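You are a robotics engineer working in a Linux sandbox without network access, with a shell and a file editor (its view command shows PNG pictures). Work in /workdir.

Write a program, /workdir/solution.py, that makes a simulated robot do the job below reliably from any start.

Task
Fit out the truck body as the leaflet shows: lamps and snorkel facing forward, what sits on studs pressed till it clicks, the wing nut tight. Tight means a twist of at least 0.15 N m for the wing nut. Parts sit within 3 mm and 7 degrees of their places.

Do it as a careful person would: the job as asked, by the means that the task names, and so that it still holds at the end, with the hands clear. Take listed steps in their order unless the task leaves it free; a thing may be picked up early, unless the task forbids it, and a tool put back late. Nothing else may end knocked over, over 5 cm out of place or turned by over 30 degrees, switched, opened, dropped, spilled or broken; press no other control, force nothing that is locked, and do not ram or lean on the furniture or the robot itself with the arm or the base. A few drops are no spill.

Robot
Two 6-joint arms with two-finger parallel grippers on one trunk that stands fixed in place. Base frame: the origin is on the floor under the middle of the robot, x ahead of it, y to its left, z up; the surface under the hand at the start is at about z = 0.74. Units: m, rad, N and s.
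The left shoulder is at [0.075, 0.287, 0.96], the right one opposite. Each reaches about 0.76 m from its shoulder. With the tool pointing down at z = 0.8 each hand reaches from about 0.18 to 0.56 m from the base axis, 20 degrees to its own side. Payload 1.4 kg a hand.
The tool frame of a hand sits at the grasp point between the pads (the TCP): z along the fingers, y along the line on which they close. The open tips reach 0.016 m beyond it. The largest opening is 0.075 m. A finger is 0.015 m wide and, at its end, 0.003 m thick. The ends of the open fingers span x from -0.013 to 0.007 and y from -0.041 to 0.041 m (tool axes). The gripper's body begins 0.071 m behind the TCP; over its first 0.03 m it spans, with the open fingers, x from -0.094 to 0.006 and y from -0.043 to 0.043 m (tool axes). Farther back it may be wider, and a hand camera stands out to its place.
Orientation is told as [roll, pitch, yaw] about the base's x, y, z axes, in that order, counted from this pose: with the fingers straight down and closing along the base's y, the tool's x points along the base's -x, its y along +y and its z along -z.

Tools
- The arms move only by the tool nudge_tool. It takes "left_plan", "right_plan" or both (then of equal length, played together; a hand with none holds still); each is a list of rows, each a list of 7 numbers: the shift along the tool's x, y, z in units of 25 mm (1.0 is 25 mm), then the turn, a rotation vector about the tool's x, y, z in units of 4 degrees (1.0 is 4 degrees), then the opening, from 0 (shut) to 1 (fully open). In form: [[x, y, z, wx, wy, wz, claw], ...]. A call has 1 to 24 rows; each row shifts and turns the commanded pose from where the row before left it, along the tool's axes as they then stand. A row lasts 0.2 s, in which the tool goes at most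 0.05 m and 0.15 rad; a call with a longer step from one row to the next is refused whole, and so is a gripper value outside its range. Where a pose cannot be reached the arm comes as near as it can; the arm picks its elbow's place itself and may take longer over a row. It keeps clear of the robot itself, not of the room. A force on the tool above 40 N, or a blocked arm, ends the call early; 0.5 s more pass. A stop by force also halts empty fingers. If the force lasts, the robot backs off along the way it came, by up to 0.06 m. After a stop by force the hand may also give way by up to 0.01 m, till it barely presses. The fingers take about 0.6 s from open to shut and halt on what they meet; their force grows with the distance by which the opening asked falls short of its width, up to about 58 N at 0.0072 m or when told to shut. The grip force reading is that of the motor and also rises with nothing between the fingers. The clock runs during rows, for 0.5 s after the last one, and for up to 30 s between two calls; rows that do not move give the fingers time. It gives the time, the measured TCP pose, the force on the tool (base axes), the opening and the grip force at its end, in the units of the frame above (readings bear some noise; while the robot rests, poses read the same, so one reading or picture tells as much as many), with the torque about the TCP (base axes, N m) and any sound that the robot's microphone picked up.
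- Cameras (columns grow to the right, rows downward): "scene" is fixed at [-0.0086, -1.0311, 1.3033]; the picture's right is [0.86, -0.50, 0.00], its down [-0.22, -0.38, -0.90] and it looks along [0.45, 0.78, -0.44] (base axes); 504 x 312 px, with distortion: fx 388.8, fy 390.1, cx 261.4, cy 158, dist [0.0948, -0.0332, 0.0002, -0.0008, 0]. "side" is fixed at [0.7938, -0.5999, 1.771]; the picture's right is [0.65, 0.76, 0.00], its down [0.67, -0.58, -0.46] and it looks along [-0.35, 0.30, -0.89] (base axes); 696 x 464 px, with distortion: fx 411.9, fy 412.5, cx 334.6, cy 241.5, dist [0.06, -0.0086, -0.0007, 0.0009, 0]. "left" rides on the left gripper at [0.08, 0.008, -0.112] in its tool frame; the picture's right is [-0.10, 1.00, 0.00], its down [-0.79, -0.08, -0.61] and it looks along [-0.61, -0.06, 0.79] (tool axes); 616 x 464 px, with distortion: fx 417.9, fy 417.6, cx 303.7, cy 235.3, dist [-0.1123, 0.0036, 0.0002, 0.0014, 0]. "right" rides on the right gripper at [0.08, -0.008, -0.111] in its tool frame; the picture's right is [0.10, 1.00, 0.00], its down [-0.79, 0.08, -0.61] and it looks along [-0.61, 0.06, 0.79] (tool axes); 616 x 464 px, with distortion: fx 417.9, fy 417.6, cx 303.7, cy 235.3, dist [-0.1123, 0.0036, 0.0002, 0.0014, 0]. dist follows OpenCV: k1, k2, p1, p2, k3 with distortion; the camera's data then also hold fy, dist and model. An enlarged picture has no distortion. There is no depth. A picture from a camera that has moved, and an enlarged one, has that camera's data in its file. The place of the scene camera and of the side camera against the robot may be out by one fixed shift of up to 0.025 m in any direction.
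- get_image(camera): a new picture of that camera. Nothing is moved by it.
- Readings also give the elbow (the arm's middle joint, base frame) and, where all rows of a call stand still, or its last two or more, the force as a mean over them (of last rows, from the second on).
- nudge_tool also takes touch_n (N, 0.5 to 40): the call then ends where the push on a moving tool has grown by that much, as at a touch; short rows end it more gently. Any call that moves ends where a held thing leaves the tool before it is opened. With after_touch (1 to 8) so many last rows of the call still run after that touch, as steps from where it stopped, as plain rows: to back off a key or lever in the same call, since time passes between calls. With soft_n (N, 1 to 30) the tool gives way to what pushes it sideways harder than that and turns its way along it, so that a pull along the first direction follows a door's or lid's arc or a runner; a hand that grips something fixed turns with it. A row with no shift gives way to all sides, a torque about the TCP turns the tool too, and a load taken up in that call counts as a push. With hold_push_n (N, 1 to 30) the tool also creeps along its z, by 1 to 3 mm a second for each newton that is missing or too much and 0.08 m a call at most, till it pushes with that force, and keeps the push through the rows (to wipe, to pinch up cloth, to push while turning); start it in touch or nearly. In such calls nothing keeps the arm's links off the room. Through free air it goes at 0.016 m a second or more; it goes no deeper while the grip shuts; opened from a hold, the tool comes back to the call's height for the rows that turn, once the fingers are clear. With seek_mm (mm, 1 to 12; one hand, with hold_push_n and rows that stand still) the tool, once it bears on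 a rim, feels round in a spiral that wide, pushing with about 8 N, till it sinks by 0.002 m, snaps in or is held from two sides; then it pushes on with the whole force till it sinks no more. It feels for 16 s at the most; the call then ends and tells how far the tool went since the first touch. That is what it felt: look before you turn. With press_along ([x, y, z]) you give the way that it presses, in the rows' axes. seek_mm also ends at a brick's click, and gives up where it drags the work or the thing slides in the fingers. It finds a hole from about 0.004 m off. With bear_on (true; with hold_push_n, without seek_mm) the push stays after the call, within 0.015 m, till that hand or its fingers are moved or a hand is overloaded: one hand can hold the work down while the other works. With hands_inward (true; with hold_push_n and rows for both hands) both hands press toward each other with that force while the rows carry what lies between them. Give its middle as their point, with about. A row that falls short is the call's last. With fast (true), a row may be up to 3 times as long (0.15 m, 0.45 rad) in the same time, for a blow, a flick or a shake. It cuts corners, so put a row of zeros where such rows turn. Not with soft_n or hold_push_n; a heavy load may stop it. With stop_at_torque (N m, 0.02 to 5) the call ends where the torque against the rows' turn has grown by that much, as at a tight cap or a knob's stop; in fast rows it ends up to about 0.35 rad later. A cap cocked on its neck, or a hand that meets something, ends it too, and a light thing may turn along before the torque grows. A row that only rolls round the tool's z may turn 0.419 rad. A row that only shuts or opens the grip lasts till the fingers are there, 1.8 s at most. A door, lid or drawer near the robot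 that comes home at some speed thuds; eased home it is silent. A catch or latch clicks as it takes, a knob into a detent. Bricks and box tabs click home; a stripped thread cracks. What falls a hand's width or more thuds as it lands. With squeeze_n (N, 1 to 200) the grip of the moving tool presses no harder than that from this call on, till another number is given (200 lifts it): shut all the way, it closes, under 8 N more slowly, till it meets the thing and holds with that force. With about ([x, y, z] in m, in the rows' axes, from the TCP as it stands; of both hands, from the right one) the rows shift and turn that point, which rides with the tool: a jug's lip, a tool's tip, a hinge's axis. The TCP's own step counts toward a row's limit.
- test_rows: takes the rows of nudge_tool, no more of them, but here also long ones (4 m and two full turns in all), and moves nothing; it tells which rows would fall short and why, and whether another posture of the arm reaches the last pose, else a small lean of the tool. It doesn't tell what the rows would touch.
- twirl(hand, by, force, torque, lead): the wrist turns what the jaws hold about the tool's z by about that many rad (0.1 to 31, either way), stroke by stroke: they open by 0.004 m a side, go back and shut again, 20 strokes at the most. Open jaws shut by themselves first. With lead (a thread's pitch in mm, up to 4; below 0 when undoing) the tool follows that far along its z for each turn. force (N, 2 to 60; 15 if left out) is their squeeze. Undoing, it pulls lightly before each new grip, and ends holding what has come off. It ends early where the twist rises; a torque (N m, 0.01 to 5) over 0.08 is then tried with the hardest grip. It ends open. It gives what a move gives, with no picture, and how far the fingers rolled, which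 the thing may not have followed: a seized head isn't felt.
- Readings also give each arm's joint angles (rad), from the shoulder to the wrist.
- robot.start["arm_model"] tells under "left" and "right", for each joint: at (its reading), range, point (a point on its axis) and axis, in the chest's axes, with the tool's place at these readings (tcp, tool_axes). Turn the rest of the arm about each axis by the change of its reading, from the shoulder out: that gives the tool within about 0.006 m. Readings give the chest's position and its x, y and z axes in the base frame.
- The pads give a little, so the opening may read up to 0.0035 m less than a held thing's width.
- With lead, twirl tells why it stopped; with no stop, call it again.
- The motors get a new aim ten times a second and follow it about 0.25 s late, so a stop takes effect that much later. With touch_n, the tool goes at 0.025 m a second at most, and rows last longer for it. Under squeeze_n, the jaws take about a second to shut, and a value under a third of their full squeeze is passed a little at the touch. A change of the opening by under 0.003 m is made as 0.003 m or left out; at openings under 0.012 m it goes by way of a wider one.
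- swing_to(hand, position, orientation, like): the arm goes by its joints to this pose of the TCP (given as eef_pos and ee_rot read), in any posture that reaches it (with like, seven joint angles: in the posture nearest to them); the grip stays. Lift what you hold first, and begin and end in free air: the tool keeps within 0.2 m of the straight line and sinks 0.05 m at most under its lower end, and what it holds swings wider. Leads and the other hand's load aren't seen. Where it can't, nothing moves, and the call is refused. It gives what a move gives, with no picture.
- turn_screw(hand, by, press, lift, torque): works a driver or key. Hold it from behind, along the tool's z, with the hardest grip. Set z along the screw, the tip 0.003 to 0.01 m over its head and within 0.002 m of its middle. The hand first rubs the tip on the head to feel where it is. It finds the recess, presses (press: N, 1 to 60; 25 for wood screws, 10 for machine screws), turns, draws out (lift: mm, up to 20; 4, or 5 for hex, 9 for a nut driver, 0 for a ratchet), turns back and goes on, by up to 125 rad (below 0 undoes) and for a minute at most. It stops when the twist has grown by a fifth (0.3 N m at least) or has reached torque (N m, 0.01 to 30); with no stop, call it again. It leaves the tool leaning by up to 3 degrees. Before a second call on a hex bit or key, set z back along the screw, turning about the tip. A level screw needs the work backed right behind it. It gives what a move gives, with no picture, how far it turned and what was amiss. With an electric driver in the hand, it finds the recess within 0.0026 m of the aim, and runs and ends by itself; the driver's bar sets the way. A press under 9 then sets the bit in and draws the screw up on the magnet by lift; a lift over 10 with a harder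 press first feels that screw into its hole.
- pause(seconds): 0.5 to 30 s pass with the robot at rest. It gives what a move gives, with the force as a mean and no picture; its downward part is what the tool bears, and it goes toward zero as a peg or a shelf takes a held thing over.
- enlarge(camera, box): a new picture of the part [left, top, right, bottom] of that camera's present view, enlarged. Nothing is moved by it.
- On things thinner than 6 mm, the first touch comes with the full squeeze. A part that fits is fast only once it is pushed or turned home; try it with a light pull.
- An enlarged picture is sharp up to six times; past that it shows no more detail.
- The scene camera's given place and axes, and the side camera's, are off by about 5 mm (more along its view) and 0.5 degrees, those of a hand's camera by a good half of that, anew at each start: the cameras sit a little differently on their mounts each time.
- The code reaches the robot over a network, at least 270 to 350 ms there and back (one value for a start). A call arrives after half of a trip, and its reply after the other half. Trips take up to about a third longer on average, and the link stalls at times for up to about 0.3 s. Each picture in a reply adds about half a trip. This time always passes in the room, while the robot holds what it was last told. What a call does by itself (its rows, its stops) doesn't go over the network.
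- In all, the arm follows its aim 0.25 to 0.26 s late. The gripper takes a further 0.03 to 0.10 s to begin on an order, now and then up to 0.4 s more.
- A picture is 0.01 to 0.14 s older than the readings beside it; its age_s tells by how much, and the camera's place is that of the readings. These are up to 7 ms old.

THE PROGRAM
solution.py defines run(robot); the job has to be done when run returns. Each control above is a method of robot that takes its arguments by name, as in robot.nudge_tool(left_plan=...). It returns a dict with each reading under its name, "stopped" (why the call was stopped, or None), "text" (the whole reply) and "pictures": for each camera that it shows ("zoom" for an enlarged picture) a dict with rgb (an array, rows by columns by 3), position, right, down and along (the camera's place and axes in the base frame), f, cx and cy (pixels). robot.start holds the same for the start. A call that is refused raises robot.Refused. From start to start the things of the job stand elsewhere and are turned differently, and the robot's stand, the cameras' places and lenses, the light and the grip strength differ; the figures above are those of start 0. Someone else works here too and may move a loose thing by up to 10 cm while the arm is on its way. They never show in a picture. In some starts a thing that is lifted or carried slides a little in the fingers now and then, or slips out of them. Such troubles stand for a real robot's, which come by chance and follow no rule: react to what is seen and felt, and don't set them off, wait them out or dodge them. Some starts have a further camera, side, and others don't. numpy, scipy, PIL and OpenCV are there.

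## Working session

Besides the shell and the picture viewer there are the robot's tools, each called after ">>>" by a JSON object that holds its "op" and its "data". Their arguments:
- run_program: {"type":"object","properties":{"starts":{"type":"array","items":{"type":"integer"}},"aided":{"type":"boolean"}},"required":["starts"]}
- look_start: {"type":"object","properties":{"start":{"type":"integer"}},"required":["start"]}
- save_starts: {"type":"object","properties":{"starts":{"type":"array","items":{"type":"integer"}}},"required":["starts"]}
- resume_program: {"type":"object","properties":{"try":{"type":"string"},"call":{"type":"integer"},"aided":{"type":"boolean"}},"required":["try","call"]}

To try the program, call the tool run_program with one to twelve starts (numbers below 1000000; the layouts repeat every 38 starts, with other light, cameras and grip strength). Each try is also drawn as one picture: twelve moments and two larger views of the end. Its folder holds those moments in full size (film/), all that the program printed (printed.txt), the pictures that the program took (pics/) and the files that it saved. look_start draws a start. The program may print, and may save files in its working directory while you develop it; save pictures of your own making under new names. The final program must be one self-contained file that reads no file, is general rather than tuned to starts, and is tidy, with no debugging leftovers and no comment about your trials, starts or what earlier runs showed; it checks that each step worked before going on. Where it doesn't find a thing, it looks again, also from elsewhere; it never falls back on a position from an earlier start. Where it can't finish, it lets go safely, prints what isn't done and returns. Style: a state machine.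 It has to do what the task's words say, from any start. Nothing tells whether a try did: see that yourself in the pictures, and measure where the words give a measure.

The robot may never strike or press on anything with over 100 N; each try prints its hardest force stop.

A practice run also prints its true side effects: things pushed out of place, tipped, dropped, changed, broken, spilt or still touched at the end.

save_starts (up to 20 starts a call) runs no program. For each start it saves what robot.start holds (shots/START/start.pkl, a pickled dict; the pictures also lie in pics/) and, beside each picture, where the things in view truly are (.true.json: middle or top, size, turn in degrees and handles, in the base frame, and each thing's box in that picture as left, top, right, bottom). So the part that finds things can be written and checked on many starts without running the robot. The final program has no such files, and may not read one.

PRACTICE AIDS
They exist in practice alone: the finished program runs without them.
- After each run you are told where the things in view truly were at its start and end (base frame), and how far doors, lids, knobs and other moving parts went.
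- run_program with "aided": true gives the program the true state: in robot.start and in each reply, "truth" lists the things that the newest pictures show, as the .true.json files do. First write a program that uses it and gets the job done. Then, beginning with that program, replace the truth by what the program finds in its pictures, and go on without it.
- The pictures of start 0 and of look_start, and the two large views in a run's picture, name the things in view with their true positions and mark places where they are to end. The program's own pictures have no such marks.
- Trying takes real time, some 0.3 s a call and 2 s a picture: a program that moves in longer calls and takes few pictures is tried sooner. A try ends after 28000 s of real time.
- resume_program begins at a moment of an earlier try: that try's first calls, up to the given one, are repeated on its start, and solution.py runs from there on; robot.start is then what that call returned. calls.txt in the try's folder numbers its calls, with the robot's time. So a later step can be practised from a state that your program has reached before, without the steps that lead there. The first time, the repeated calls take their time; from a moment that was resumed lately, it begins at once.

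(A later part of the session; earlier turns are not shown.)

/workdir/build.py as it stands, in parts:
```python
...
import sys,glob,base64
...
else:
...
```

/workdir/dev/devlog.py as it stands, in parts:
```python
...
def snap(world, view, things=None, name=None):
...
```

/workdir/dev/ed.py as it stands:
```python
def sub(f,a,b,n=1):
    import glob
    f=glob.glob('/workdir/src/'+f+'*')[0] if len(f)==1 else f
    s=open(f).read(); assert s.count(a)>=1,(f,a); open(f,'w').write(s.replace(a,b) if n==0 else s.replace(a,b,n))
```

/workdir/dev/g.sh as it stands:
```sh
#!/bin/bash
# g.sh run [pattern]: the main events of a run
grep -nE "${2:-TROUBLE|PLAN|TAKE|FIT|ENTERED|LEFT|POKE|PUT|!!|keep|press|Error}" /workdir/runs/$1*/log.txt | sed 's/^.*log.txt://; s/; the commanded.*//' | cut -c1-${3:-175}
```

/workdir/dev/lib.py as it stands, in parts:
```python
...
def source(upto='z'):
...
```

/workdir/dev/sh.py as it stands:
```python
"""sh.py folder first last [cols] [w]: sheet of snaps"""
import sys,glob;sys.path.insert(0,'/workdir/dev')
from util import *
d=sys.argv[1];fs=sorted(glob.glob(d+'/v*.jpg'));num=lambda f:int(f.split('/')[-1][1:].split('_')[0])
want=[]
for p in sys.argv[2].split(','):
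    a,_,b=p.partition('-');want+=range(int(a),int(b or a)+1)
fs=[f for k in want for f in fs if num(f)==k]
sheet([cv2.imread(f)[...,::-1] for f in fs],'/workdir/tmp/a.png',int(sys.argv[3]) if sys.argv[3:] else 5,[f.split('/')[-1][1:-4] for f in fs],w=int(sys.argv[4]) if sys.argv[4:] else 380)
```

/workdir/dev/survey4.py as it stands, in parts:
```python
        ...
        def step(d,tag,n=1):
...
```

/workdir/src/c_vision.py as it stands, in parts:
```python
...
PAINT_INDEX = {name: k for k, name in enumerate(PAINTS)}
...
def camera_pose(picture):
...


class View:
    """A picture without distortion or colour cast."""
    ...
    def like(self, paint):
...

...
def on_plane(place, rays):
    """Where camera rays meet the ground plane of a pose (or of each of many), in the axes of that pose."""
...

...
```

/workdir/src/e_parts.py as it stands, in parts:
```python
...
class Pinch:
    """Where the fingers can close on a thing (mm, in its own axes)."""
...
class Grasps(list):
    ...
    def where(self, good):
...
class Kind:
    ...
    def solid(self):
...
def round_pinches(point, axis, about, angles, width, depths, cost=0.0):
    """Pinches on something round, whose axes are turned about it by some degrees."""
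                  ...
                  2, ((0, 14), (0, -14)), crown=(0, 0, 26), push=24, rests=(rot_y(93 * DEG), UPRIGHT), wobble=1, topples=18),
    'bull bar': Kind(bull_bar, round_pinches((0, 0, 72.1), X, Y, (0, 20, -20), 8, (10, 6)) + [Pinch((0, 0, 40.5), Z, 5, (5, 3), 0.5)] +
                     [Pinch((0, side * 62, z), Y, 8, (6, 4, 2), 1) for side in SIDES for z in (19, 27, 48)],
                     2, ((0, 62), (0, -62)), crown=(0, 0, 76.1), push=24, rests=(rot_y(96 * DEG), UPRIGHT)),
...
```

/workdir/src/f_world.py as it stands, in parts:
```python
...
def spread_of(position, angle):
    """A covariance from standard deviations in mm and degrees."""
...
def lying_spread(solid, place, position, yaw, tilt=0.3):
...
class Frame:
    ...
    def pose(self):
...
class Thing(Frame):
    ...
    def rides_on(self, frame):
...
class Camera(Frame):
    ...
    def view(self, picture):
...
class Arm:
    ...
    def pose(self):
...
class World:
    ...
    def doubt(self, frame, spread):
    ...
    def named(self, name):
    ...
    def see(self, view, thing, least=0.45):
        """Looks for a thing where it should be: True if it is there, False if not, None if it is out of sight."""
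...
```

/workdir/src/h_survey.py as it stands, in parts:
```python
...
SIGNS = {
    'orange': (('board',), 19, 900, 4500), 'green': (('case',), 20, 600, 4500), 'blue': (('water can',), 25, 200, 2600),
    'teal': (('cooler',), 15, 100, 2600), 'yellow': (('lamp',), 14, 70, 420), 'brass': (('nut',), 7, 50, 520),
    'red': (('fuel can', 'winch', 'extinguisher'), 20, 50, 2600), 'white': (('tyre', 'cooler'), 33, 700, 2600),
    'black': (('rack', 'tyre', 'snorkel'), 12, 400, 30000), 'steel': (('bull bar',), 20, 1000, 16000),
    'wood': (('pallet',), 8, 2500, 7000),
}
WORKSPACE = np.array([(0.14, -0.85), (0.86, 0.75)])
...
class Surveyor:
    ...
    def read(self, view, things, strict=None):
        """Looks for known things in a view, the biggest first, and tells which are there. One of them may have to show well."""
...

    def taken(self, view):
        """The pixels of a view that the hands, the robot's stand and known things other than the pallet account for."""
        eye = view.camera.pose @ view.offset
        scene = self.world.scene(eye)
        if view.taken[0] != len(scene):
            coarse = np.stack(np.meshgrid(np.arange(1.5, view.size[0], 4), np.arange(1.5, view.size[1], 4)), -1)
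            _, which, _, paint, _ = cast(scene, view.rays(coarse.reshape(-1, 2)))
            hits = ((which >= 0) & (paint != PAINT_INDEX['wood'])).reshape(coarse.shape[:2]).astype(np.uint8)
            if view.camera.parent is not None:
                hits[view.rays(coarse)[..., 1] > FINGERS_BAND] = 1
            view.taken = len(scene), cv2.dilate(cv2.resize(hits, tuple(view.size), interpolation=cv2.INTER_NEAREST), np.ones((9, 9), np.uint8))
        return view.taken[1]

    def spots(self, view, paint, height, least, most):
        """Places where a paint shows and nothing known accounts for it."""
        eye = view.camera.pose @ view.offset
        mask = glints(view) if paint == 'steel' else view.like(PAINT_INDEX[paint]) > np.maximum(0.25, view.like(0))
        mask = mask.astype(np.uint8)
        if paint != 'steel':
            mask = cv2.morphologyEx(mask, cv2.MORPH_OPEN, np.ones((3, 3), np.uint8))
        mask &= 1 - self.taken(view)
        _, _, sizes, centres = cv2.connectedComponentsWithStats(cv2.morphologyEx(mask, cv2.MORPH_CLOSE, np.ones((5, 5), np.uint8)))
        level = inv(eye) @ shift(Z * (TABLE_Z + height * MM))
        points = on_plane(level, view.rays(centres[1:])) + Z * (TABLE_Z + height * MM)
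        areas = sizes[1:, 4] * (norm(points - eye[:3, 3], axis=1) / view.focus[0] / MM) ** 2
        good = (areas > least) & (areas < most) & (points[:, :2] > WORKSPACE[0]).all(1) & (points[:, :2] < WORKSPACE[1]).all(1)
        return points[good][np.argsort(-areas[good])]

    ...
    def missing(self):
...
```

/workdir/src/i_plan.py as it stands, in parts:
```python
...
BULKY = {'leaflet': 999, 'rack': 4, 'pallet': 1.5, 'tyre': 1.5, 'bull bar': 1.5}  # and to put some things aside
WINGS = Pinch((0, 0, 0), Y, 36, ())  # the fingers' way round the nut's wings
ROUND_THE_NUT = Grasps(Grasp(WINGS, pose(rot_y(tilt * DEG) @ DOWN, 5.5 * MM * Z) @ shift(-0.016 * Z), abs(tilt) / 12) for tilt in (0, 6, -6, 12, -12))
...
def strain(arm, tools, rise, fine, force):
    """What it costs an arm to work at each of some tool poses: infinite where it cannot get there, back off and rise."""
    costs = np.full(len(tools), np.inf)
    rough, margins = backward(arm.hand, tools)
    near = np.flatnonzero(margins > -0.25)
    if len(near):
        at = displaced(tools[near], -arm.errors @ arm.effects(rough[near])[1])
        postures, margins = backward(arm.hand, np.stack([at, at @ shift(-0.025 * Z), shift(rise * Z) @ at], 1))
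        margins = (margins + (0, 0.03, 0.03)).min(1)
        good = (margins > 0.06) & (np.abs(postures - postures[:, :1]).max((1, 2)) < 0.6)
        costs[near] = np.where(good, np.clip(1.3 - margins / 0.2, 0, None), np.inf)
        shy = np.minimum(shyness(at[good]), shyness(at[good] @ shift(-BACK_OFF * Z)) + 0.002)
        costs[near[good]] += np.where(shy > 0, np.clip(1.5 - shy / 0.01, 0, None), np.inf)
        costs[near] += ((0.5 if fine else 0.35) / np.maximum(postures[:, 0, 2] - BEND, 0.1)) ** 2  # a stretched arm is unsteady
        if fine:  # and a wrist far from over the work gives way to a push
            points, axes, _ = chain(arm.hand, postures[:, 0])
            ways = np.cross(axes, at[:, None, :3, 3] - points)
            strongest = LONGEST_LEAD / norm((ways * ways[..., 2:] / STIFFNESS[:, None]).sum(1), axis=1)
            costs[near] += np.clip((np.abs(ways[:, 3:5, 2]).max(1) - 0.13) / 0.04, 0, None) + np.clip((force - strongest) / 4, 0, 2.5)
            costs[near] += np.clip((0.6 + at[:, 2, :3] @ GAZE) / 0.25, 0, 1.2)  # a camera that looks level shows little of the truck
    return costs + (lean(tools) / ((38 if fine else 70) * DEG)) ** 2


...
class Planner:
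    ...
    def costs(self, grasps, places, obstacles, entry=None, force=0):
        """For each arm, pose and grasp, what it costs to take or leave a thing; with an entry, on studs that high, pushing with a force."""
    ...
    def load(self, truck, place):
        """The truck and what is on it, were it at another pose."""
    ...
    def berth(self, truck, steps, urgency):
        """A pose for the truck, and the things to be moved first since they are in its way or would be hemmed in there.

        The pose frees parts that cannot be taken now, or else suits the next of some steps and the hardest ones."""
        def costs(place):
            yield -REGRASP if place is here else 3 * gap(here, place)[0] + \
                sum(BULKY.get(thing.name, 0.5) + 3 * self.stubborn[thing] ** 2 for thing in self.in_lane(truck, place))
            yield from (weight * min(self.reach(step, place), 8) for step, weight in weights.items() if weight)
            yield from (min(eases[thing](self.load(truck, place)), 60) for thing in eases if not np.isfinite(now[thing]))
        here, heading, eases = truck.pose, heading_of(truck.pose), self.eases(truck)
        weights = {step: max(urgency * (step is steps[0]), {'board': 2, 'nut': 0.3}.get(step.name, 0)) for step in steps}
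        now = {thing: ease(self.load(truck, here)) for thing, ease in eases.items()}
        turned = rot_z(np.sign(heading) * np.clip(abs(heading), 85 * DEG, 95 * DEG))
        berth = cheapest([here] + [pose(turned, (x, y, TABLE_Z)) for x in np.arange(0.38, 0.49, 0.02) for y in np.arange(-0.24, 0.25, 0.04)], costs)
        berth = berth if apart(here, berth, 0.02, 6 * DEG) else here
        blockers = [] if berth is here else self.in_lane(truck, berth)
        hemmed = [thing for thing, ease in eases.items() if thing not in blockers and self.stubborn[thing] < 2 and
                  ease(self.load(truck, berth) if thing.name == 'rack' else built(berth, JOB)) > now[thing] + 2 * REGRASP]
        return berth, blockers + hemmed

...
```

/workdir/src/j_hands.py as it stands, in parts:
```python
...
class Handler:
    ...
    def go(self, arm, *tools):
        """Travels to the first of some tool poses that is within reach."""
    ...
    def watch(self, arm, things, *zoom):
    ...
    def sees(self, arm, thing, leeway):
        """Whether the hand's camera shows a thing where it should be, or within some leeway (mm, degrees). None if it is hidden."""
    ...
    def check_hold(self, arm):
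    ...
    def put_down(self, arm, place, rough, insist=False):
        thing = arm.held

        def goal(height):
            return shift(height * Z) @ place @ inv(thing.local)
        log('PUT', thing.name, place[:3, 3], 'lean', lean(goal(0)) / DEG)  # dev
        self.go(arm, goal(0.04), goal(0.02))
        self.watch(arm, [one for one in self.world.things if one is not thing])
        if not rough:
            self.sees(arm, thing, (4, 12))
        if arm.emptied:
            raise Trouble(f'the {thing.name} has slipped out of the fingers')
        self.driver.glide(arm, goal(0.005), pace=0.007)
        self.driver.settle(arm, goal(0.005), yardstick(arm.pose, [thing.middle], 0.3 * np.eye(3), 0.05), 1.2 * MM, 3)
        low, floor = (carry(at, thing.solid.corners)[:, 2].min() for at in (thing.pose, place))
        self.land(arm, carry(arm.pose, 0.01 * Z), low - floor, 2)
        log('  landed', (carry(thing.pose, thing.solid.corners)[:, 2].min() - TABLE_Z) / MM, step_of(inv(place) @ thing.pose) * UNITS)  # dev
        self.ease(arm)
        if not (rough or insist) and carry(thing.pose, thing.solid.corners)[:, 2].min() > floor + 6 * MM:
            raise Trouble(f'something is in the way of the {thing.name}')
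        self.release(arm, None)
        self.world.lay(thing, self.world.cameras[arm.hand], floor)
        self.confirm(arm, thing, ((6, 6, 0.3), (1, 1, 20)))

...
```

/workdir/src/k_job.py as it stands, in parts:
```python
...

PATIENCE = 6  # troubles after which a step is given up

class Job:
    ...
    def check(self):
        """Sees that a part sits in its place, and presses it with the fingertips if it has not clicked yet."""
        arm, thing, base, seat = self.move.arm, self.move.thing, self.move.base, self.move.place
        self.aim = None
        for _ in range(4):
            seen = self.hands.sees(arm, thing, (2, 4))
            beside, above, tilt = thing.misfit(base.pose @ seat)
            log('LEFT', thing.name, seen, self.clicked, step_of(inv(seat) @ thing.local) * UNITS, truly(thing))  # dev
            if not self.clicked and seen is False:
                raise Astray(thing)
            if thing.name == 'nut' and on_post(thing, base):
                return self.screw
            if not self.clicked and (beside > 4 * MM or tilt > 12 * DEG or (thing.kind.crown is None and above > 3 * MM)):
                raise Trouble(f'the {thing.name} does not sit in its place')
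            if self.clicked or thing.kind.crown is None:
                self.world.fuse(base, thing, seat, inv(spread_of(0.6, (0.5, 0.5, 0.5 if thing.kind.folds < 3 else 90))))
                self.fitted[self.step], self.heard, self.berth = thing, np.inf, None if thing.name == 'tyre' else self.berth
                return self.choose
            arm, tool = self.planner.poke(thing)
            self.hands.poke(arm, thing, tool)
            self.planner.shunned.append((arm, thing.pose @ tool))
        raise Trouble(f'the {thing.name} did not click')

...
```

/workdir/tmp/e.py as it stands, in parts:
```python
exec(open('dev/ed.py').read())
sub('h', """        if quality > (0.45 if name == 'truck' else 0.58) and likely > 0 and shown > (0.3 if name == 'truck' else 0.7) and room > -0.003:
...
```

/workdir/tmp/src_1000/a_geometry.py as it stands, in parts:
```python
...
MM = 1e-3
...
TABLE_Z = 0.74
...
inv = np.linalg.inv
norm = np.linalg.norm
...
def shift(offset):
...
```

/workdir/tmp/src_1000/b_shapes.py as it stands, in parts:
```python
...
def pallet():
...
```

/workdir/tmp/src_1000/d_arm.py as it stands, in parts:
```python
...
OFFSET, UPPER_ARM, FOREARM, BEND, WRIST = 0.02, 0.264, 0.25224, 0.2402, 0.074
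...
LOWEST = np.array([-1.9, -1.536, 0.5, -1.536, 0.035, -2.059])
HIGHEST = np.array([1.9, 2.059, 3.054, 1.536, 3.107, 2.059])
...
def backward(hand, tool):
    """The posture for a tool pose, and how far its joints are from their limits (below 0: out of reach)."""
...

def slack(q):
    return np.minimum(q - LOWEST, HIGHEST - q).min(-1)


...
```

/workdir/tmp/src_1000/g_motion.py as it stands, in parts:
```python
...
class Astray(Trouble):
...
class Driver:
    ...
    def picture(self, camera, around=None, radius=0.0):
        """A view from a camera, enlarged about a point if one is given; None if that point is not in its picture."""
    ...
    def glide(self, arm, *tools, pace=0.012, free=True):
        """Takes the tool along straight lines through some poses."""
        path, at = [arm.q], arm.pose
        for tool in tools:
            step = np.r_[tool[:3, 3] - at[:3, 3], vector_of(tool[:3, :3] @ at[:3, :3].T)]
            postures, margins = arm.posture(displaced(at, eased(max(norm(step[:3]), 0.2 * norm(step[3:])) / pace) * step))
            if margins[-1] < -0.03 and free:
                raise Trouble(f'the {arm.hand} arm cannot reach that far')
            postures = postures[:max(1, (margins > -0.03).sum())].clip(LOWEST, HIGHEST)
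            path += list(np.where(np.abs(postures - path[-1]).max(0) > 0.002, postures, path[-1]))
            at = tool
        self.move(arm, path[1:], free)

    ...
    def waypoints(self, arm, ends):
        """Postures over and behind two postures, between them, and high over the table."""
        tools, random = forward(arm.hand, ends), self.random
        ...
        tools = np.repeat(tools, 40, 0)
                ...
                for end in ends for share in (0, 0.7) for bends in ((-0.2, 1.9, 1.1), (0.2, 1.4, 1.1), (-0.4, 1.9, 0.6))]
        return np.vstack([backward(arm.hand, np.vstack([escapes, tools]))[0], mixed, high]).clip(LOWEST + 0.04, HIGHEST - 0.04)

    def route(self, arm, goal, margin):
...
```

View /workdir/tmp/a.png

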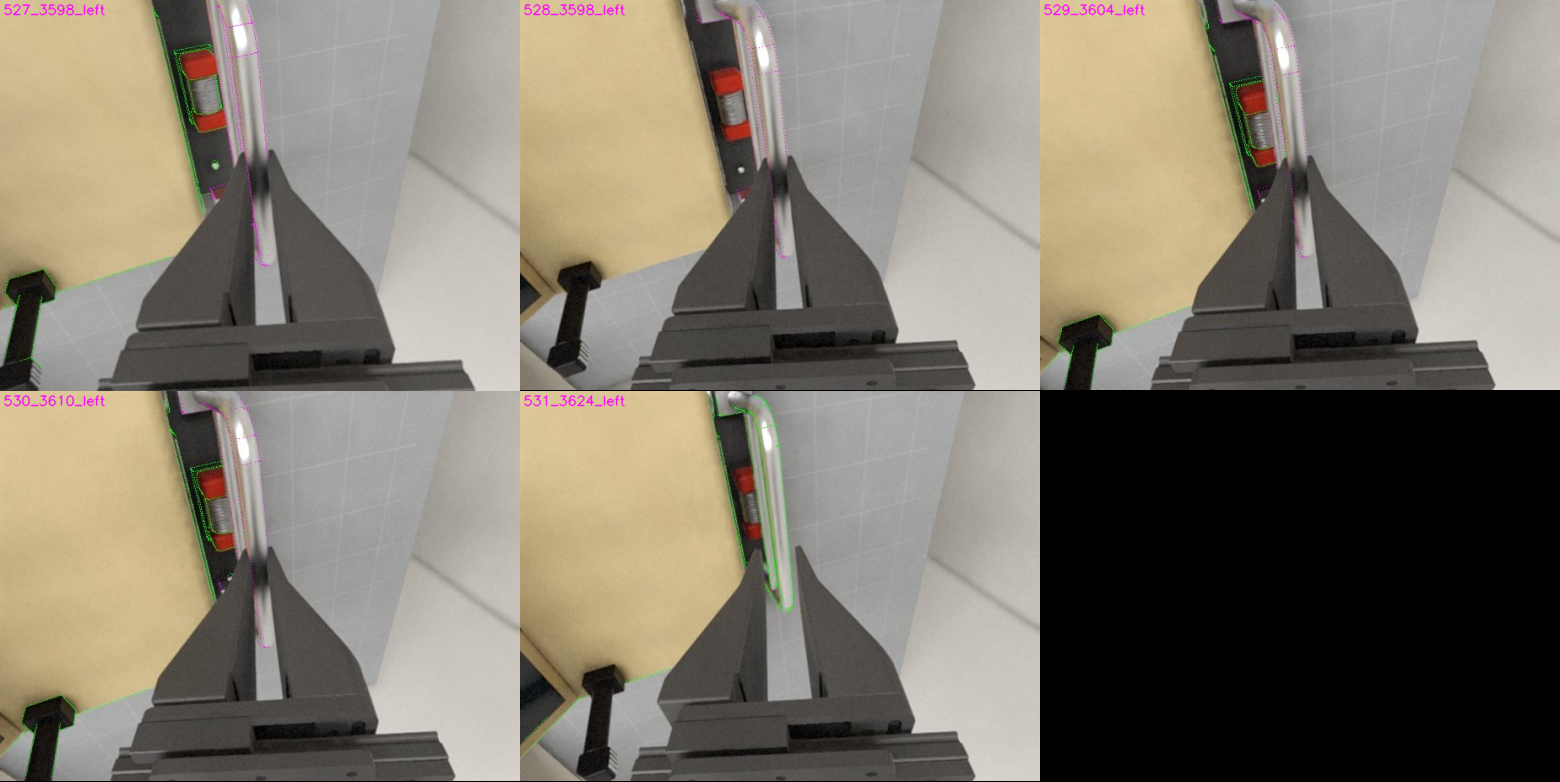

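```bash
cd /workdir; cat > tmp/e1.py <<'EOF'
exec(open('dev/ed.py').read())
sub('d', '''def slack(q):
    return np.minimum(q - LOWEST, HIGHEST - q).min(-1)
''', '''def highest(q):
    """The joints' upper limits in a posture: the straighter the elbow is, the less far does the wrist bend."""
    return HIGHEST + np.minimum(1.16 + 0.37 * q[..., 2:3] - HIGHEST[3], 0) * np.eye(6)[3]


def slack(q):
    return np.minimum(q - LOWEST, highest(q) - q).min(-1)
''')
sub('g', '''            postures = postures[:max(1, (margins > -0.03).sum())].clip(LOWEST, HIGHEST)
''', '''            postures = postures[:max(1, (margins > (-0.03 if free else min(slack(arm.q), 0) - 0.01)).sum())]
            postures = postures.clip(LOWEST, highest(postures))
''')
sub('g', '''        return np.vstack([backward(arm.hand, np.vstack([escapes, tools]))[0], mixed, high]).clip(LOWEST + 0.04, HIGHEST - 0.04)
''', '''        postures = np.vstack([backward(arm.hand, np.vstack([escapes, tools]))[0], mixed, high]).clip(LOWEST + 0.04)
        return postures.clip(None, highest(postures) - 0.04)
''')
sub('i', '''        costs[near] += ((0.5 if fine else 0.35) / np.maximum(postures[:, 0, 2] - BEND, 0.1)) ** 2  # a stretched arm is unsteady
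        if fine:  # and a wrist far from over the work gives way to a push
''', '''        elbow = np.maximum(postures[:, 0, 2] - BEND, 0.1)  # a stretched arm is unsteady
        costs[near] += np.where(elbow > 0.4, (0.62 / elbow) ** 3, np.inf) if fine else (0.35 / elbow) ** 2
        if fine:  # and a wrist far from over the work gives way to a push
''')
sub('i', """{'board': 2, 'nut': 0.3}.get(step.name, 0)""", """AWKWARD.get(step.name, 0)""")
sub('i', """WINGS = Pinch""", """AWKWARD = {'board': 2, 'snorkel': 0.5, 'cooler': 0.5, 'nut': 0.3}  # how much the hardest steps count in placing the truck
WINGS = Pinch""")
sub('k', 'PATIENCE = 6', 'PATIENCE = 8')
sub('e', '''round_pinches((0, 0, 72.1), X, Y, (0, 20, -20), 8, (10, 6)) + [Pinch((0, 0, 40.5), Z, 5, (5, 3), 0.5)] +
''', '''round_pinches((0, 0, 72.1), X, Y, (20, -20), 8, (10, 6)) +
                     [Pinch((0, 0, 72.1), X, 8, (10, 6), 1.3), Pinch((0, 0, 40.5), Z, 5, (5, 3), 0.5)] +
''')
sub('h', '''    def taken(self, view):''', '''    def has_shifted(self, truck, suspect):
        """Has the fixed cameras confirm the truck's pose. If they do not, or if it is suspect anyway, they find it anew."""
        def shown():
            views = [self.driver.picture(camera, truck.middle, truck.solid.radius) for camera in self.world.cameras.values() if camera.parent is None]
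            [snap(self.world, view, [truck]) for view in views]  # dev
            return any([view and self.world.see(view, truck, 0.35) for view in views])
        if not suspect and shown():
            return False
        self.world.doubt(truck, lying_spread(truck.solid, truck.pose, 20, 5, 0.01))
        if not shown():
            raise Astray(truck)
        return True

    def taken(self, view):''')
sub('j', '''        thing = arm.held
        tool = base.pose @ shift(thing.kind.entry * MM * Z) @ seat @ inv(thing.local)
        self.go(arm, *[shift(height * Z) @ tool for height in (0.04, 0.03, 0.02, 0.012)])
        self.world.doubt(thing, spread_of(0.3, 0.5))
        seen = self.watch(arm, self.world.things)
        if seen.get(self.world.named('truck')[0]) is False:
            raise Astray(self.world.named('truck')[0])
        self.check_hold(arm)
''', '''        """Brings the held thing over its seat, and makes sure of it and of the truck."""
        thing, truck = arm.held, self.world.named('truck')[0]
        self.world.doubt(truck, lying_spread(truck.solid, truck.pose, 0.4, 0.1, 0))
        for _ in range(2):
            tool = base.pose @ shift(thing.kind.entry * MM * Z) @ seat @ inv(thing.local)
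            self.go(arm, *[shift(height * Z) @ tool for height in (0.04, 0.03, 0.02, 0.012)])
            self.world.doubt(thing, spread_of(0.3, 0.5))
            seen = self.watch(arm, self.world.things)
            if any(seen[one] for one in seen if one.rides_on(truck)) or not self.surveyor.has_shifted(truck, seen.get(truck) is False):
                break
        self.check_hold(arm)
''')
sub('k', '''            seen = self.hands.sees(arm, thing, (2, 4))
''', '''            seen = self.hands.sees(arm, thing, (2, 4))
            if seen is False and self.surveyor.has_shifted(self.truck, False):
                seen = self.hands.sees(arm, thing, (2, 4))
''')
EOF
python tmp/e1.py; sed -n 1,420p runs/054_start15/log.txt | grep -E "scan|identify.*nut" | cut -c1-200
```

```text
   0.0   identify right ('nut',) [0.29 0.00 0.75] nut q 0.54 l 1.21 shown 0.68 room -2.65 [0.30 -0.01 0.75]
   0.0   identify right ('nut',) [0.29 0.04 0.75] nut q 0.67 l 1.58 shown 0.50 room -2.52 [0.30 0.04 0.75]
   0.0 scan left [-0.75 0.16 1.33 1.16 1.50 1.35] 47.26 188.28 ['rack', 'lamp', 'snorkel', 'bull bar', 'fuel can', 'nut']
 155.4 scan left [-0.52 -0.35 1.82 1.19 1.47 1.62] 24.80 148.11 ['fuel can', 'nut']
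 199.8   identify left ('nut',) [0.76 -0.23 0.75] nut q 0.40 l 1.52 shown 0.88 room 21.89 [0.75 -0.22 0.75]
 199.8   identify left ('nut',) [0.71 -0.04 0.75] nut q 0.39 l 1.57 shown 0.96 room -0.13 [0.71 -0.03 0.75]
 199.8 scan right [-0.68 -0.51 2.00 1.27 1.58 -0.25] 22.99 127.03 ['fuel can', 'nut']
 213.4 scan left [0.40 -0.41 1.85 1.34 1.49 1.11] 22.79 107.49 ['fuel can', 'nut']
 220.2 scan right [-0.97 -0.49 1.95 1.36 1.63 -1.16] 11.67 88.11 ['fuel can', 'nut']
 225.3 scan left [0.27 -0.18 2.03 1.27 1.57 0.96] 9.72 78.20 ['fuel can', 'nut']
 229.4 scan left [0.77 0.26 1.41 1.35 1.55 1.66] 10.08 69.93 ['fuel can', 'nut']
 235.0 scan right [-0.75 -0.46 1.75 1.38 1.68 -1.50] 6.60 61.36 ['nut']
 246.2 scan right [0.55 -0.47 2.27 0.97 1.61 -0.78] 6.47 55.75 ['nut']
 255.7   identify right ('nut',) [0.29 0.01 0.75] nut q 0.76 l 1.68 shown 0.34 room -3.17 [0.30 -0.01 0.75]
 255.7 scan left [0.30 0.49 0.92 1.38 1.53 1.42] 4.86 50.25 ['nut']
 267.8   identify left ('nut',) [0.33 0.06 0.75] nut q 0.50 l 1.31 shown 0.62 room -1.90 [0.34 0.05 0.75]
 267.8 scan right [-0.20 -0.42 1.77 1.34 1.63 -0.71] 3.91 46.11 ['nut']
 276.6   identify right ('nut',) [0.34 -0.00 0.75] nut q 0.63 l 1.80 shown 0.48 room -3.00 [0.34 -0.00 0.75]
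 276.6 scan right [-0.47 -0.18 1.68 1.43 1.58 -1.10] 2.60 42.79 ['nut']
 283.4 scan right [-0.82 -0.65 1.80 1.45 1.41 0.44] 3.49 40.58 ['nut']
 292.5 scan left [-0.42 0.74 0.61 1.36 1.53 1.87] 3.12 37.62 ['nut']
 298.4   identify left ('nut',) [0.80 -0.33 0.75] nut q 0.54 l 0.41 shown 1.00 room 40.00 [0.81 -0.34 0.75]
 298.4   identify left ('nut',) [0.71 -0.23 0.75] nut q 0.32 l 1.50 shown 0.58 room 27.00 [0.71 -0.22 0.75]
 298.4   identify left ('nut',) [0.82 -0.37 0.75] nut q 0.43 l 0.28 shown 1.00 room 40.00 [0.82 -0.36 0.75]
 298.4 scan right [-0.46 -0.40 2.11 1.25 1.50 1.35] 1.82 34.96 ['nut']
 313.4 scan left [0.93 -0.09 1.59 1.27 1.51 1.35] 2.11 33.42 ['nut']
 322.5 scan left [-0.14 -0.55 1.97 1.30 1.46 1.05] 1.51 31.62 ['nut']
 330.8 scan left [-1.01 -0.09 1.88 1.20 1.59 -0.92] 1.38 30.34 ['nut']
 340.6   identify left ('nut',) [0.29 0.02 0.75] nut q 0.63 l 1.31 shown 0.48 room -2.61 [0.30 0.00 0.75]
 340.6 scan right [-0.10 -0.14 1.67 1.36 1.51 0.97] 0.92 29.17 ['nut']
 352.9 scan left [0.44 -0.10 1.63 1.34 1.60 -0.94] 0.84 28.39 ['nut']
 362.7 scan left [0.30 0.46 1.32 1.12 1.54 1.71] 0.80 27.68 ['nut']
 373.8 scan right [0.47 -0.77 2.06 1.34 1.28 1.24] 0.73 27.00 ['nut']
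 379.6   identify right ('nut',) [0.29 0.01 0.75] nut q 0.58 l 1.45 shown 0.40 room -3.24 [0.30 -0.00 0.75]
 379.6   identify right ('nut',) [0.34 -0.01 0.75] nut q 0.60 l 1.71 shown 0.44 room -3.04 [0.34 -0.01 0.75]
 379.6 scan right [-0.39 -0.62 1.94 1.34 1.37 1.05] 0.62 26.38 ['nut']
 393.0 scan right [-0.16 0.54 1.24 0.86 1.59 -1.62] 0.76 25.86 ['nut']
```

```bash
cd /workdir; sed -n 1,420p runs/054_start15/log.txt | grep -E "^ *(213|220|225|229|235|322|330|352|362|373)\.[0-9] +(->|scan)" | cut -c1-100; python - <<'EOF'
import json,glob
for f in glob.glob('shots/15/*scene*.true.json')+glob.glob('shots/15/pics/*scene*.true.json'):
    t=json.load(open(f)); t=t['things'] if isinstance(t,dict) else t
    for e in t: print(e['name'], e.get('centre'))
    break
EOF
ls shots/15 shots/15/pics
```

```text
 213.4    -> v039_213_right.jpg
 213.4 scan left [0.40 -0.41 1.85 1.34 1.49 1.11] 22.79 107.49 ['fuel can', 'nut']
 220.2    -> v040_220_left.jpg
 220.2 scan right [-0.97 -0.49 1.95 1.36 1.63 -1.16] 11.67 88.11 ['fuel can', 'nut']
 225.3    -> v041_225_right.jpg
 225.3 scan left [0.27 -0.18 2.03 1.27 1.57 0.96] 9.72 78.20 ['fuel can', 'nut']
 229.4    -> v042_229_left.jpg
 229.4 scan left [0.77 0.26 1.41 1.35 1.55 1.66] 10.08 69.93 ['fuel can', 'nut']
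 235.0    -> v043_235_left.jpg
 235.0    -> v044_235_left.jpg
 235.0 scan right [-0.75 -0.46 1.75 1.38 1.68 -1.50] 6.60 61.36 ['nut']
 322.5    -> v060_322_left.jpg
 322.5 scan left [-0.14 -0.55 1.97 1.30 1.46 1.05] 1.51 31.62 ['nut']
 330.8    -> v061_330_left.jpg
 330.8    -> v062_330_left.jpg
 330.8 scan left [-1.01 -0.09 1.88 1.20 1.59 -0.92] 1.38 30.34 ['nut']
 352.9    -> v066_352_right.jpg
 352.9 scan left [0.44 -0.10 1.63 1.34 1.60 -0.94] 0.84 28.39 ['nut']
 362.7    -> v067_362_left.jpg
 362.7 scan left [0.30 0.46 1.32 1.12 1.54 1.71] 0.80 27.68 ['nut']
 373.8    -> v068_373_left.jpg
 373.8 scan right [0.47 -0.77 2.06 1.34 1.28 1.24] 0.73 27.00 ['nut']
truck body [0.532, -0.03, 0.818]
fuel can [0.219, 0.44, 0.763]
water can [0.209, 0.151, 0.763]
model extinguisher [0.441, 0.293, 0.763]
spare tyre [0.443, 0.4, 0.757]
roof rack [0.641, -0.405, 0.756]
spot lamp [0.316, -0.159, 0.747]
spot lamp [0.294, -0.243, 0.747]
spot lamp [0.315, -0.094, 0.747]
spot lamp [0.213, -0.047, 0.747]
recovery board [0.315, 0.022, 0.756]
recovery board [0.365, 0.022, 0.756]
cargo case [0.245, 0.065, 0.754]
snorkel [0.274, -0.299, 0.748]
winch [0.367, -0.235, 0.751]
bull bar [0.337, -0.461, 0.748]
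shots/15:
pics
start.pkl

shots/15/pics:
000_left.json
000_left.png
000_left.true.json
000_right.json
000_right.png
000_right.true.json
000_scene.json
000_scene.png
000_scene.true.json
000_side.json
000_side.png
000_side.true.json
```

```bash
cd /workdir; rm -f tmp/a.png; python dev/sh.py runs/054_start15 40,42,43,61,67,68 3 560
```

```text
(no output)
```

View /workdir/tmp/a.png

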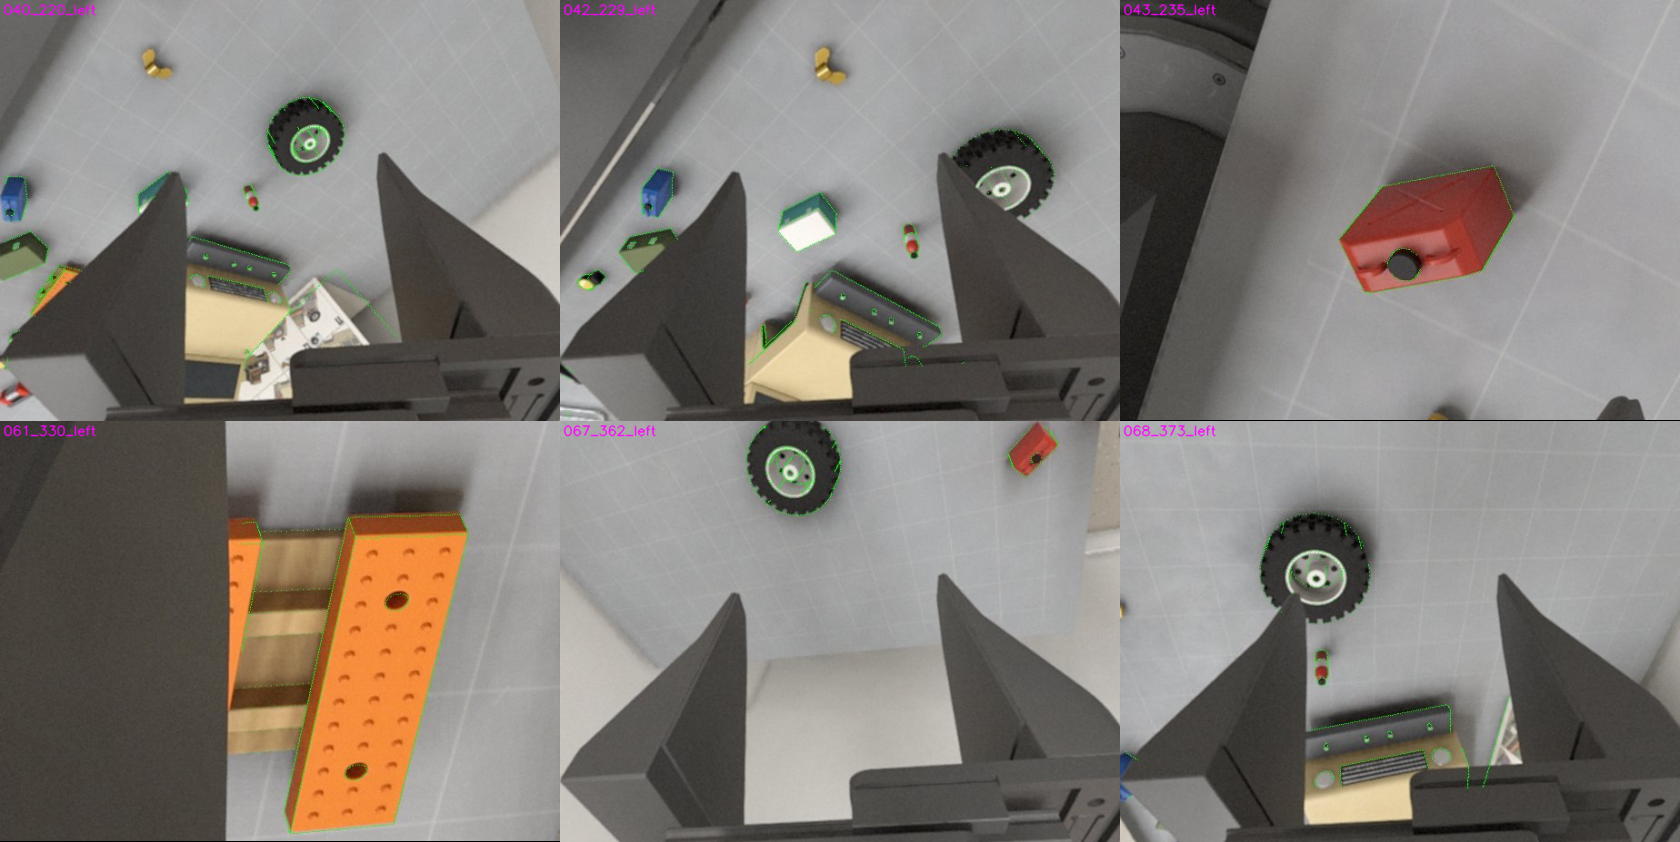

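```bash
cd /workdir; ls runs/054_start15/pics | sed -n 1,400p | grep -v json | sed -n 36,52p | tr '\n' ' '; cat tmp/t4.py | head -30; sed -n 1,95p src/c_vision.py
```

```text
058_zoom.png 060_zoom.png 062_zoom.png 065_left.png 066_zoom.png 068_zoom.png 069_zoom.png 072_right.png 074_left.png 077_right.png 079_left.png 081_left.png 082_zoom.png 085_right.png 088_right.png 089_zoom.png 090_zoom.png exec(open('/workdir/dev/lib.py').read())
import glob;LOG['file']=open('/dev/null','w');LOG['cases']=False
fs=sorted(glob.glob('/workdir/runs/054_start3/c*_identify.z'))[:40:4]
t0=time.process_time()
for f in fs:
    W,v,info=load_case(f);S=Surveyor(types.SimpleNamespace(world=W,random=None));r=S.identify(v,**info);print(r and (r[0],r[1][:2,3].round(4).tolist()),end=' ')
print(time.process_time()-t0)


# ---------------------------------------------------------------- seeing

# paint: its colour when the table is mid grey, and how widely its lightness and its hue vary
PAINTS = {
    'table': ((140, 140, 140), 0.30, 0.030), 'tan': ((195, 165, 104), 0.40, 0.045), 'black': ((24, 24, 24), 0.42, 0.050),
    'glass': ((34, 40, 42), 0.50, 0.060), 'slate': ((58, 58, 60), 0.40, 0.035), 'bumper': ((76, 76, 78), 0.35, 0.035),
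    'grey': ((85, 85, 85), 0.40, 0.035), 'steel': ((160, 160, 158), 0.60, 0.080), 'iron': ((60, 60, 60), 0.70, 0.060),
    'grille': ((45, 45, 45), 0.80, 0.060), 'white': ((205, 203, 195), 0.25, 0.035), 'hub': ((90, 90, 88), 0.90, 0.040),
    'yellow': ((220, 195, 70), 0.25, 0.100), 'orange': ((205, 100, 40), 0.40, 0.090), 'hole': ((60, 35, 18), 0.60, 0.200),
    'green': ((78, 92, 48), 0.45, 0.060), 'red': ((160, 36, 26), 0.50, 0.130), 'blue': ((24, 55, 135), 0.50, 0.110),
    'teal': ((36, 100, 92), 0.50, 0.110), 'brass': ((150, 112, 34), 0.55, 0.100), 'wood': ((135, 105, 62), 0.45, 0.060),
    'finger': ((42, 42, 41), 0.50, 0.040), 'shade': ((8, 8, 8), 0.35, 0.050),
}
PAINT_INDEX = {name: k for k, name in enumerate(PAINTS)}


def tone(rgb):
    """Log lightness and two hue coordinates."""
    total = rgb[..., 0] + rgb[..., 1] + rgb[..., 2] + 45
    return np.stack([np.log(total), (rgb[..., 0] - rgb[..., 1]) / total, (rgb[..., 1] - rgb[..., 2]) / total], -1)


PAINT_TONES = tone(np.array([paint[0] for paint in PAINTS.values()], np.float32))
PAINT_SPREADS = np.array([(light, hue, hue) for _, light, hue in PAINTS.values()], np.float32)


def likeness(tones, paint):
    """How well tones go with a paint, 0 to 1."""
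    miss = (tones - PAINT_TONES[paint]) / PAINT_SPREADS[paint]
    odds = 1 + (miss[..., 0] ** 2 + miss[..., 1] ** 2 + miss[..., 2] ** 2) / 6
    return 1 / (odds * odds * odds)


def camera_pose(picture):
    u, _, v = np.linalg.svd(np.c_[picture['right'], picture['down'], picture['along']])
    return pose(u @ v, picture['position'])


class View:
    """A picture without distortion or colour cast."""

    def __init__(self, picture, gain=None):
        self.focus = np.array([picture['f'], picture.get('fy', picture['f'])], float)
        self.centre = np.array([picture['cx'], picture['cy']], float) - 0.5
        rgb = np.asarray(picture['rgb'], np.float32)
        self.size = np.array(rgb.shape[1::-1])
        self.picture = picture  # dev
        self.matrix = np.array([[self.focus[0], 0, self.centre[0]], [0, self.focus[1], self.centre[1]], [0, 0, 1]])
        if 'dist' in picture:
            maps = cv2.initUndistortRectifyMap(self.matrix, np.array(picture['dist'], float), None, self.matrix, tuple(self.size), cv2.CV_32FC1)
            rgb = cv2.remap(rgb, *maps, cv2.INTER_CUBIC, borderMode=cv2.BORDER_REPLICATE).clip(0, 255)
        self.gain, self.rgb, self.taken = self.balance(rgb) if gain is None else gain, rgb, (0, None)
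        self.brighten(self.gain)

    def brighten(self, factor):
        self.rgb = self.rgb * np.float32(factor)
        self.soft = cv2.GaussianBlur(self.rgb, (0, 0), 0.7)
        self.tones, self.likes = tone(self.soft), {}

    @staticmethod
    def balance(rgb):
        pixels = rgb[::4, ::4].reshape(-1, 3)
        tones = tone(pixels)
        grey = (np.abs(tones[:, 1:]).max(1) < 0.05) & (pixels[:, 1] > 85) & (pixels[:, 1] < 215)
        return 140 / np.median(pixels[grey], axis=0) if grey.mean() > 0.03 else np.ones(3)

    def pixels(self, points):
        return points[..., :2] / np.maximum(points[..., 2:], 1e-3) * self.focus + self.centre

    def rays(self, pixels):
        flat = (pixels - self.centre) / self.focus
        return unit(np.concatenate([flat, np.ones_like(flat[..., :1])], -1))

    def holds(self, pixels, border=3):
        return ((pixels >= border) & (pixels <= self.size - 1 - border)).all(-1)

    def like(self, paint):
        if paint not in self.likes:
            self.likes[paint] = likeness(self.tones, paint)
        return self.likes[paint]

    def rather(self, paint, other):
        """How much more each pixel goes with one paint than with another, 0 to 1."""
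        if ('rather', paint, other) not in self.likes:
            self.likes['rather', paint, other] = self.like(paint) / (self.like(paint) + self.like(other) + 0.05)
        return self.likes['rather', paint, other]

    def sharpness(self):
        """How sharply a light, colourless part of the picture changes in each of six directions, 0 to 1."""
        light = cv2.GaussianBlur(np.log(self.rgb + 15), (0, 0), 1.0)
        light -= cv2.GaussianBlur(light, (0, 0), 4)
        dx, dy = cv2.Sobel(light, cv2.CV_32F, 1, 0) / 8, cv2.Sobel(light, cv2.CV_32F, 0, 1) / 8
```

```bash
cd /workdir; export OMP_NUM_THREADS=1; python build.py >/dev/null; cat > tmp/t8.py <<'EOF'
exec(open('/workdir/dev/lib.py').read())
from PIL import Image
import json,glob
for n in ('074_left','079_left'):
    p=json.load(open(f'runs/054_start15/pics/{n}.json')); p['rgb']=np.array(Image.open(f'runs/054_start15/pics/{n}.png').convert('RGB'))
    v=View(p); eye=camera_pose(p)
    paint='brass'
    mask=(v.like(PAINT_INDEX[paint]) > np.maximum(0.25, v.like(0))).astype(np.uint8)
    mask = cv2.morphologyEx(mask, cv2.MORPH_OPEN, np.ones((3, 3), np.uint8))
    _, _, sizes, centres = cv2.connectedComponentsWithStats(cv2.morphologyEx(mask, cv2.MORPH_CLOSE, np.ones((5, 5), np.uint8)))
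    level = inv(eye) @ shift(Z * (TABLE_Z + 7 * MM))
    rays=v.rays(centres[1:])
    points = on_plane(level, rays) + Z * (TABLE_Z + 7 * MM)
    areas = sizes[1:, 4] * (norm(points - eye[:3, 3], axis=1) / v.focus[0] / MM) ** 2
    for c,pt,a,r in zip(centres[1:],points,areas,rays):
        if c[1]<150: print(n,c.round(),pt.round(3),round(a),round(a*r[2]**3))
EOF
python tmp/t8.py
```

```text
074_left [170.  72.] [0.27 0.38 0.75] 676 482
079_left [294.  75.] [0.26 0.37 0.75] 574 467
```

```bash
cd /workdir; cat > tmp/e1.py <<'EOF'
exec(open('dev/ed.py').read())
sub('h', '''        points = on_plane(level, view.rays(centres[1:])) + Z * (TABLE_Z + height * MM)
        areas = sizes[1:, 4] * (norm(points - eye[:3, 3], axis=1) / view.focus[0] / MM) ** 2
''', '''        rays = view.rays(centres[1:])
        points = on_plane(level, rays) + Z * (TABLE_Z + height * MM)
        areas = sizes[1:, 4] * rays[:, 2] ** 3 * (norm(points - eye[:3, 3], axis=1) / view.focus[0] / MM) ** 2
''')
sub('h', '''    'orange': (('board',), 19, 900, 4500), 'green': (('case',), 20, 600, 4500), 'blue': (('water can',), 25, 200, 2600),
    'teal': (('cooler',), 15, 100, 2600), 'yellow': (('lamp',), 14, 70, 420), 'brass': (('nut',), 7, 50, 520),
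    'red': (('fuel can', 'winch', 'extinguisher'), 20, 50, 2600), 'white': (('tyre', 'cooler'), 33, 700, 2600),
    'black': (('rack', 'tyre', 'snorkel'), 12, 400, 30000), 'steel': (('bull bar',), 20, 1000, 16000),
    'wood': (('pallet',), 8, 2500, 7000),
''', '''    'orange': (('board',), 19, 700, 4500), 'green': (('case',), 20, 500, 4500), 'blue': (('water can',), 25, 160, 2600),
    'teal': (('cooler',), 15, 80, 2600), 'yellow': (('lamp',), 14, 55, 420), 'brass': (('nut',), 7, 40, 750),
    'red': (('fuel can', 'winch', 'extinguisher'), 20, 40, 2600), 'white': (('tyre', 'cooler'), 33, 550, 2600),
    'black': (('rack', 'tyre', 'snorkel'), 12, 320, 30000), 'steel': (('bull bar',), 20, 800, 16000),
    'wood': (('pallet',), 8, 2000, 7000),
''')
sub('h', '''        """The pixels of a view that the hands, the robot's stand and known things other than the pallet account for."""''',
 '''        """The pixels of a view that the hands, the robot's stand and known things account for; a missing board may lie on the pallet."""''')
sub('h', '''((which >= 0) & (paint != PAINT_INDEX['wood']))''', '''((which >= 0) & ((paint != PAINT_INDEX['wood']) | ('board' not in self.missing())))''')
EOF
python tmp/e1.py; dev/g.sh 054_start4 'TROUBLE' 200 | head -20; n=$(grep -n "fingers missed the pallet" runs/054_start4/log.txt | head -1 | cut -d: -f1); sed -n $((n-22)),$((n))p runs/054_start4/log.txt | cut -c1-170
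```

```text
493: 577.1 TROUBLE fetch the fingers missed the pallet
622: 757.2 TROUBLE put_down the extinguisher is not where it was
848: 954.9 TROUBLE put_down the lamp is not where it was
1555:1871.7 TROUBLE choose no lamp was found
1687:1990.2 TROUBLE fetch the lamp is not where it was
1849:2173.7 TROUBLE choose no lamp was found
2010:2425.1 TROUBLE choose no lamp was found
2185:2681.5 TROUBLE choose no lamp was found
2346:2871.8 TROUBLE fetch the lamp is not where it was
2526:3094.1 TROUBLE choose no lamp was found
 562.0    grid left 0.84 1088.22 23.69
 562.0    see left truck  0.66 342.94 7.49 [0.36 -0.44 0.94 0.14 0.02 -0.18]
 562.0    see left pallet  0.86 465.07 1.86 [-0.05 -0.36 -0.00 -0.12 0.03 -0.10]
 562.0    see left cooler  0.86 124.48 0.65 [-0.23 1.32 1.01 0.25 0.10 -0.13]
 562.0    see left nut  0.86 110.35 1.34 [-1.18 0.77 -0.35 -0.22 0.73 0.47]
 562.0    see left lamp  0.82 113.55 0.32 [1.01 0.66 0.57 0.31 -0.01 0.02]
 562.0    -> v085_562_left.jpg
 562.0    grid left 0.76 902.35 4.47
 562.0    see left pallet  0.86 466.19 0.48 [-0.09 -0.17 0.26 -0.22 0.06 -0.08]
 562.0    -> v086_562_left.jpg
 566.6    grid left 0.74 864.62 1.55
 566.6    see left pallet  0.87 414.22 0.94 [-0.05 -0.27 0.57 -0.25 -0.03 -0.11]
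 566.6    -> v087_566_left.jpg
 568.9     trim 2.43 [-6 0 0 -8 -10 -7] [-4 0 -2 -9 -6 -7]
 568.9   settled 1 1.49
 571.6    grid left 0.74 861.18 1.65
 571.6    see left pallet  0.86 369.82 0.50 [0.08 -0.16 0.34 -0.08 0.01 -0.03]
 571.6    -> v088_571_left.jpg
 573.9     trim 1.82 [0 4 0 0 -4 -11] [-1 1 -0 0 -8 -10]
 575.5     trim 1.55 [0 3 0 0 0 -3] [2 1 2 -1 1 -3]
 575.5   settled 2 0.91
 577.1   shut 0.00 of 7.00 44.70 [-0.92 -0.79 -1.63 0.07 -0.59 -0.85]
 577.1 TROUBLE fetch the fingers missed the pallet
```

```bash
cd /workdir; sed -n 440,458p runs/054_start30/log.txt | cut -c1-170; echo; sed -n 1948,1966p runs/054_start30/log.txt | cut -c1-170
```

```text
 603.5    see right winch  0.76 257.78 2.18 [-1.09 -0.09 0.63 -0.02 -0.97 -0.31]
 603.5    see right lamp  0.89 35.13 0.25 [0.60 0.78 -0.27 0.42 -0.38 -0.18]
 603.5    -> v088_603_right.jpg
 603.5    see right winch  0.75 256.09 4.19 [-0.32 -0.19 0.46 -0.32 -1.55 -0.46]
 603.5    -> v089_603_right.jpg
 608.0    see right winch wide 0.76 255.85 1.31 [0.16 0.14 0.05 -0.09 -0.94 -0.20]
 608.0    -> v090_608_right.jpg
 610.5     trim 1.63 [0 -2 -1 5 -4 2] [-1 -0 -0 3 -3 2]
 610.5   settled 1 1.22
 613.2    see right winch wide 0.74 253.74 4.06 [-0.81 0.88 0.37 -0.48 -0.32 -0.60]
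 613.2    -> v091_613_right.jpg
 615.7     trim 2.32 [0 -5 0 0 0 10] [-1 -1 -0 0 1 5]
 617.4     trim 2.12 [0 -3 -2 -0 -7 -8] [0 -0 -0 -2 -7 -8]
 619.0     trim 1.53 [0 -3 0 0 0 -2] [0 -0 -0 -2 -1 -7]
 620.8     trim 1.46 [0 -3 -1 3 0 2] [1 -0 -10 6 0 7]
 622.5     trim 2.07 [0 1 3 2 3 -1] [-1 13 0 14 5 -5]
 622.5   settled 5 5.96
 622.5 TROUBLE fetch the right arm does not get where it should
 626.1 == keep 201 0  wall 907 cpu 266 span [-0.15 -0.68 0.23 0.45]

2487.5 PLAN cooler direct 0.54 best 0.54 further 0.00 take 0.04 final 0.13 1
2487.5 TAKE cooler right (0, 0, 28) [0 1 0] lean 7.49 q [0.97 1.17 0.81 1.02 1.58 0.11]
2511.2   adrift [-18.27 29.95 -98.50 31.32 15.79 -23.61]
2511.2    grid right 0.77 1029.02 6.17
2511.2    see right cooler  0.85 247.22 0.40 [-0.48 -0.30 -0.06 0.13 0.12 -0.08]
2511.2    -> v349_2511_right.jpg
2511.2    see right cooler  0.85 247.55 0.44 [0.04 -0.07 -0.02 0.09 -0.18 -0.04]
2511.2    -> v350_2511_right.jpg
2515.1   adrift [-20.49 39.47 -73.98 47.06 11.65 -19.95]
2515.1    see right cooler wide 0.85 238.53 0.39 [0.41 -0.21 -0.02 -0.04 -0.14 0.12]
2515.1    -> v351_2515_right.jpg
2517.6     trim 13.02 [-14 0 0 -10 27 -20] [2 -16 38 -31 29 -2]
2519.2     trim 8.89 [-16 0 0 -13 -3 -18] [-1 -24 45 -37 -0 -5]
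2520.9     trim 8.56 [-15 0 0 -13 -3 -13] [-9 -12 27 -22 -0 -8]
2522.5     trim 5.83 [-9 2 -11 -4 -6 -5] [-5 -1 30 -30 -16 -2]
2524.4     trim 11.15 [-7 -9 -17 7 6 0] [-0 -51 37 -15 -1 6]
2524.4   settled 5 9.45
2524.4 TROUBLE fetch the right arm does not get where it should
2528.0 == keep 1134 13  wall 2134 cpu 456 span [-0.15 -0.84 0.39 0.45]
```

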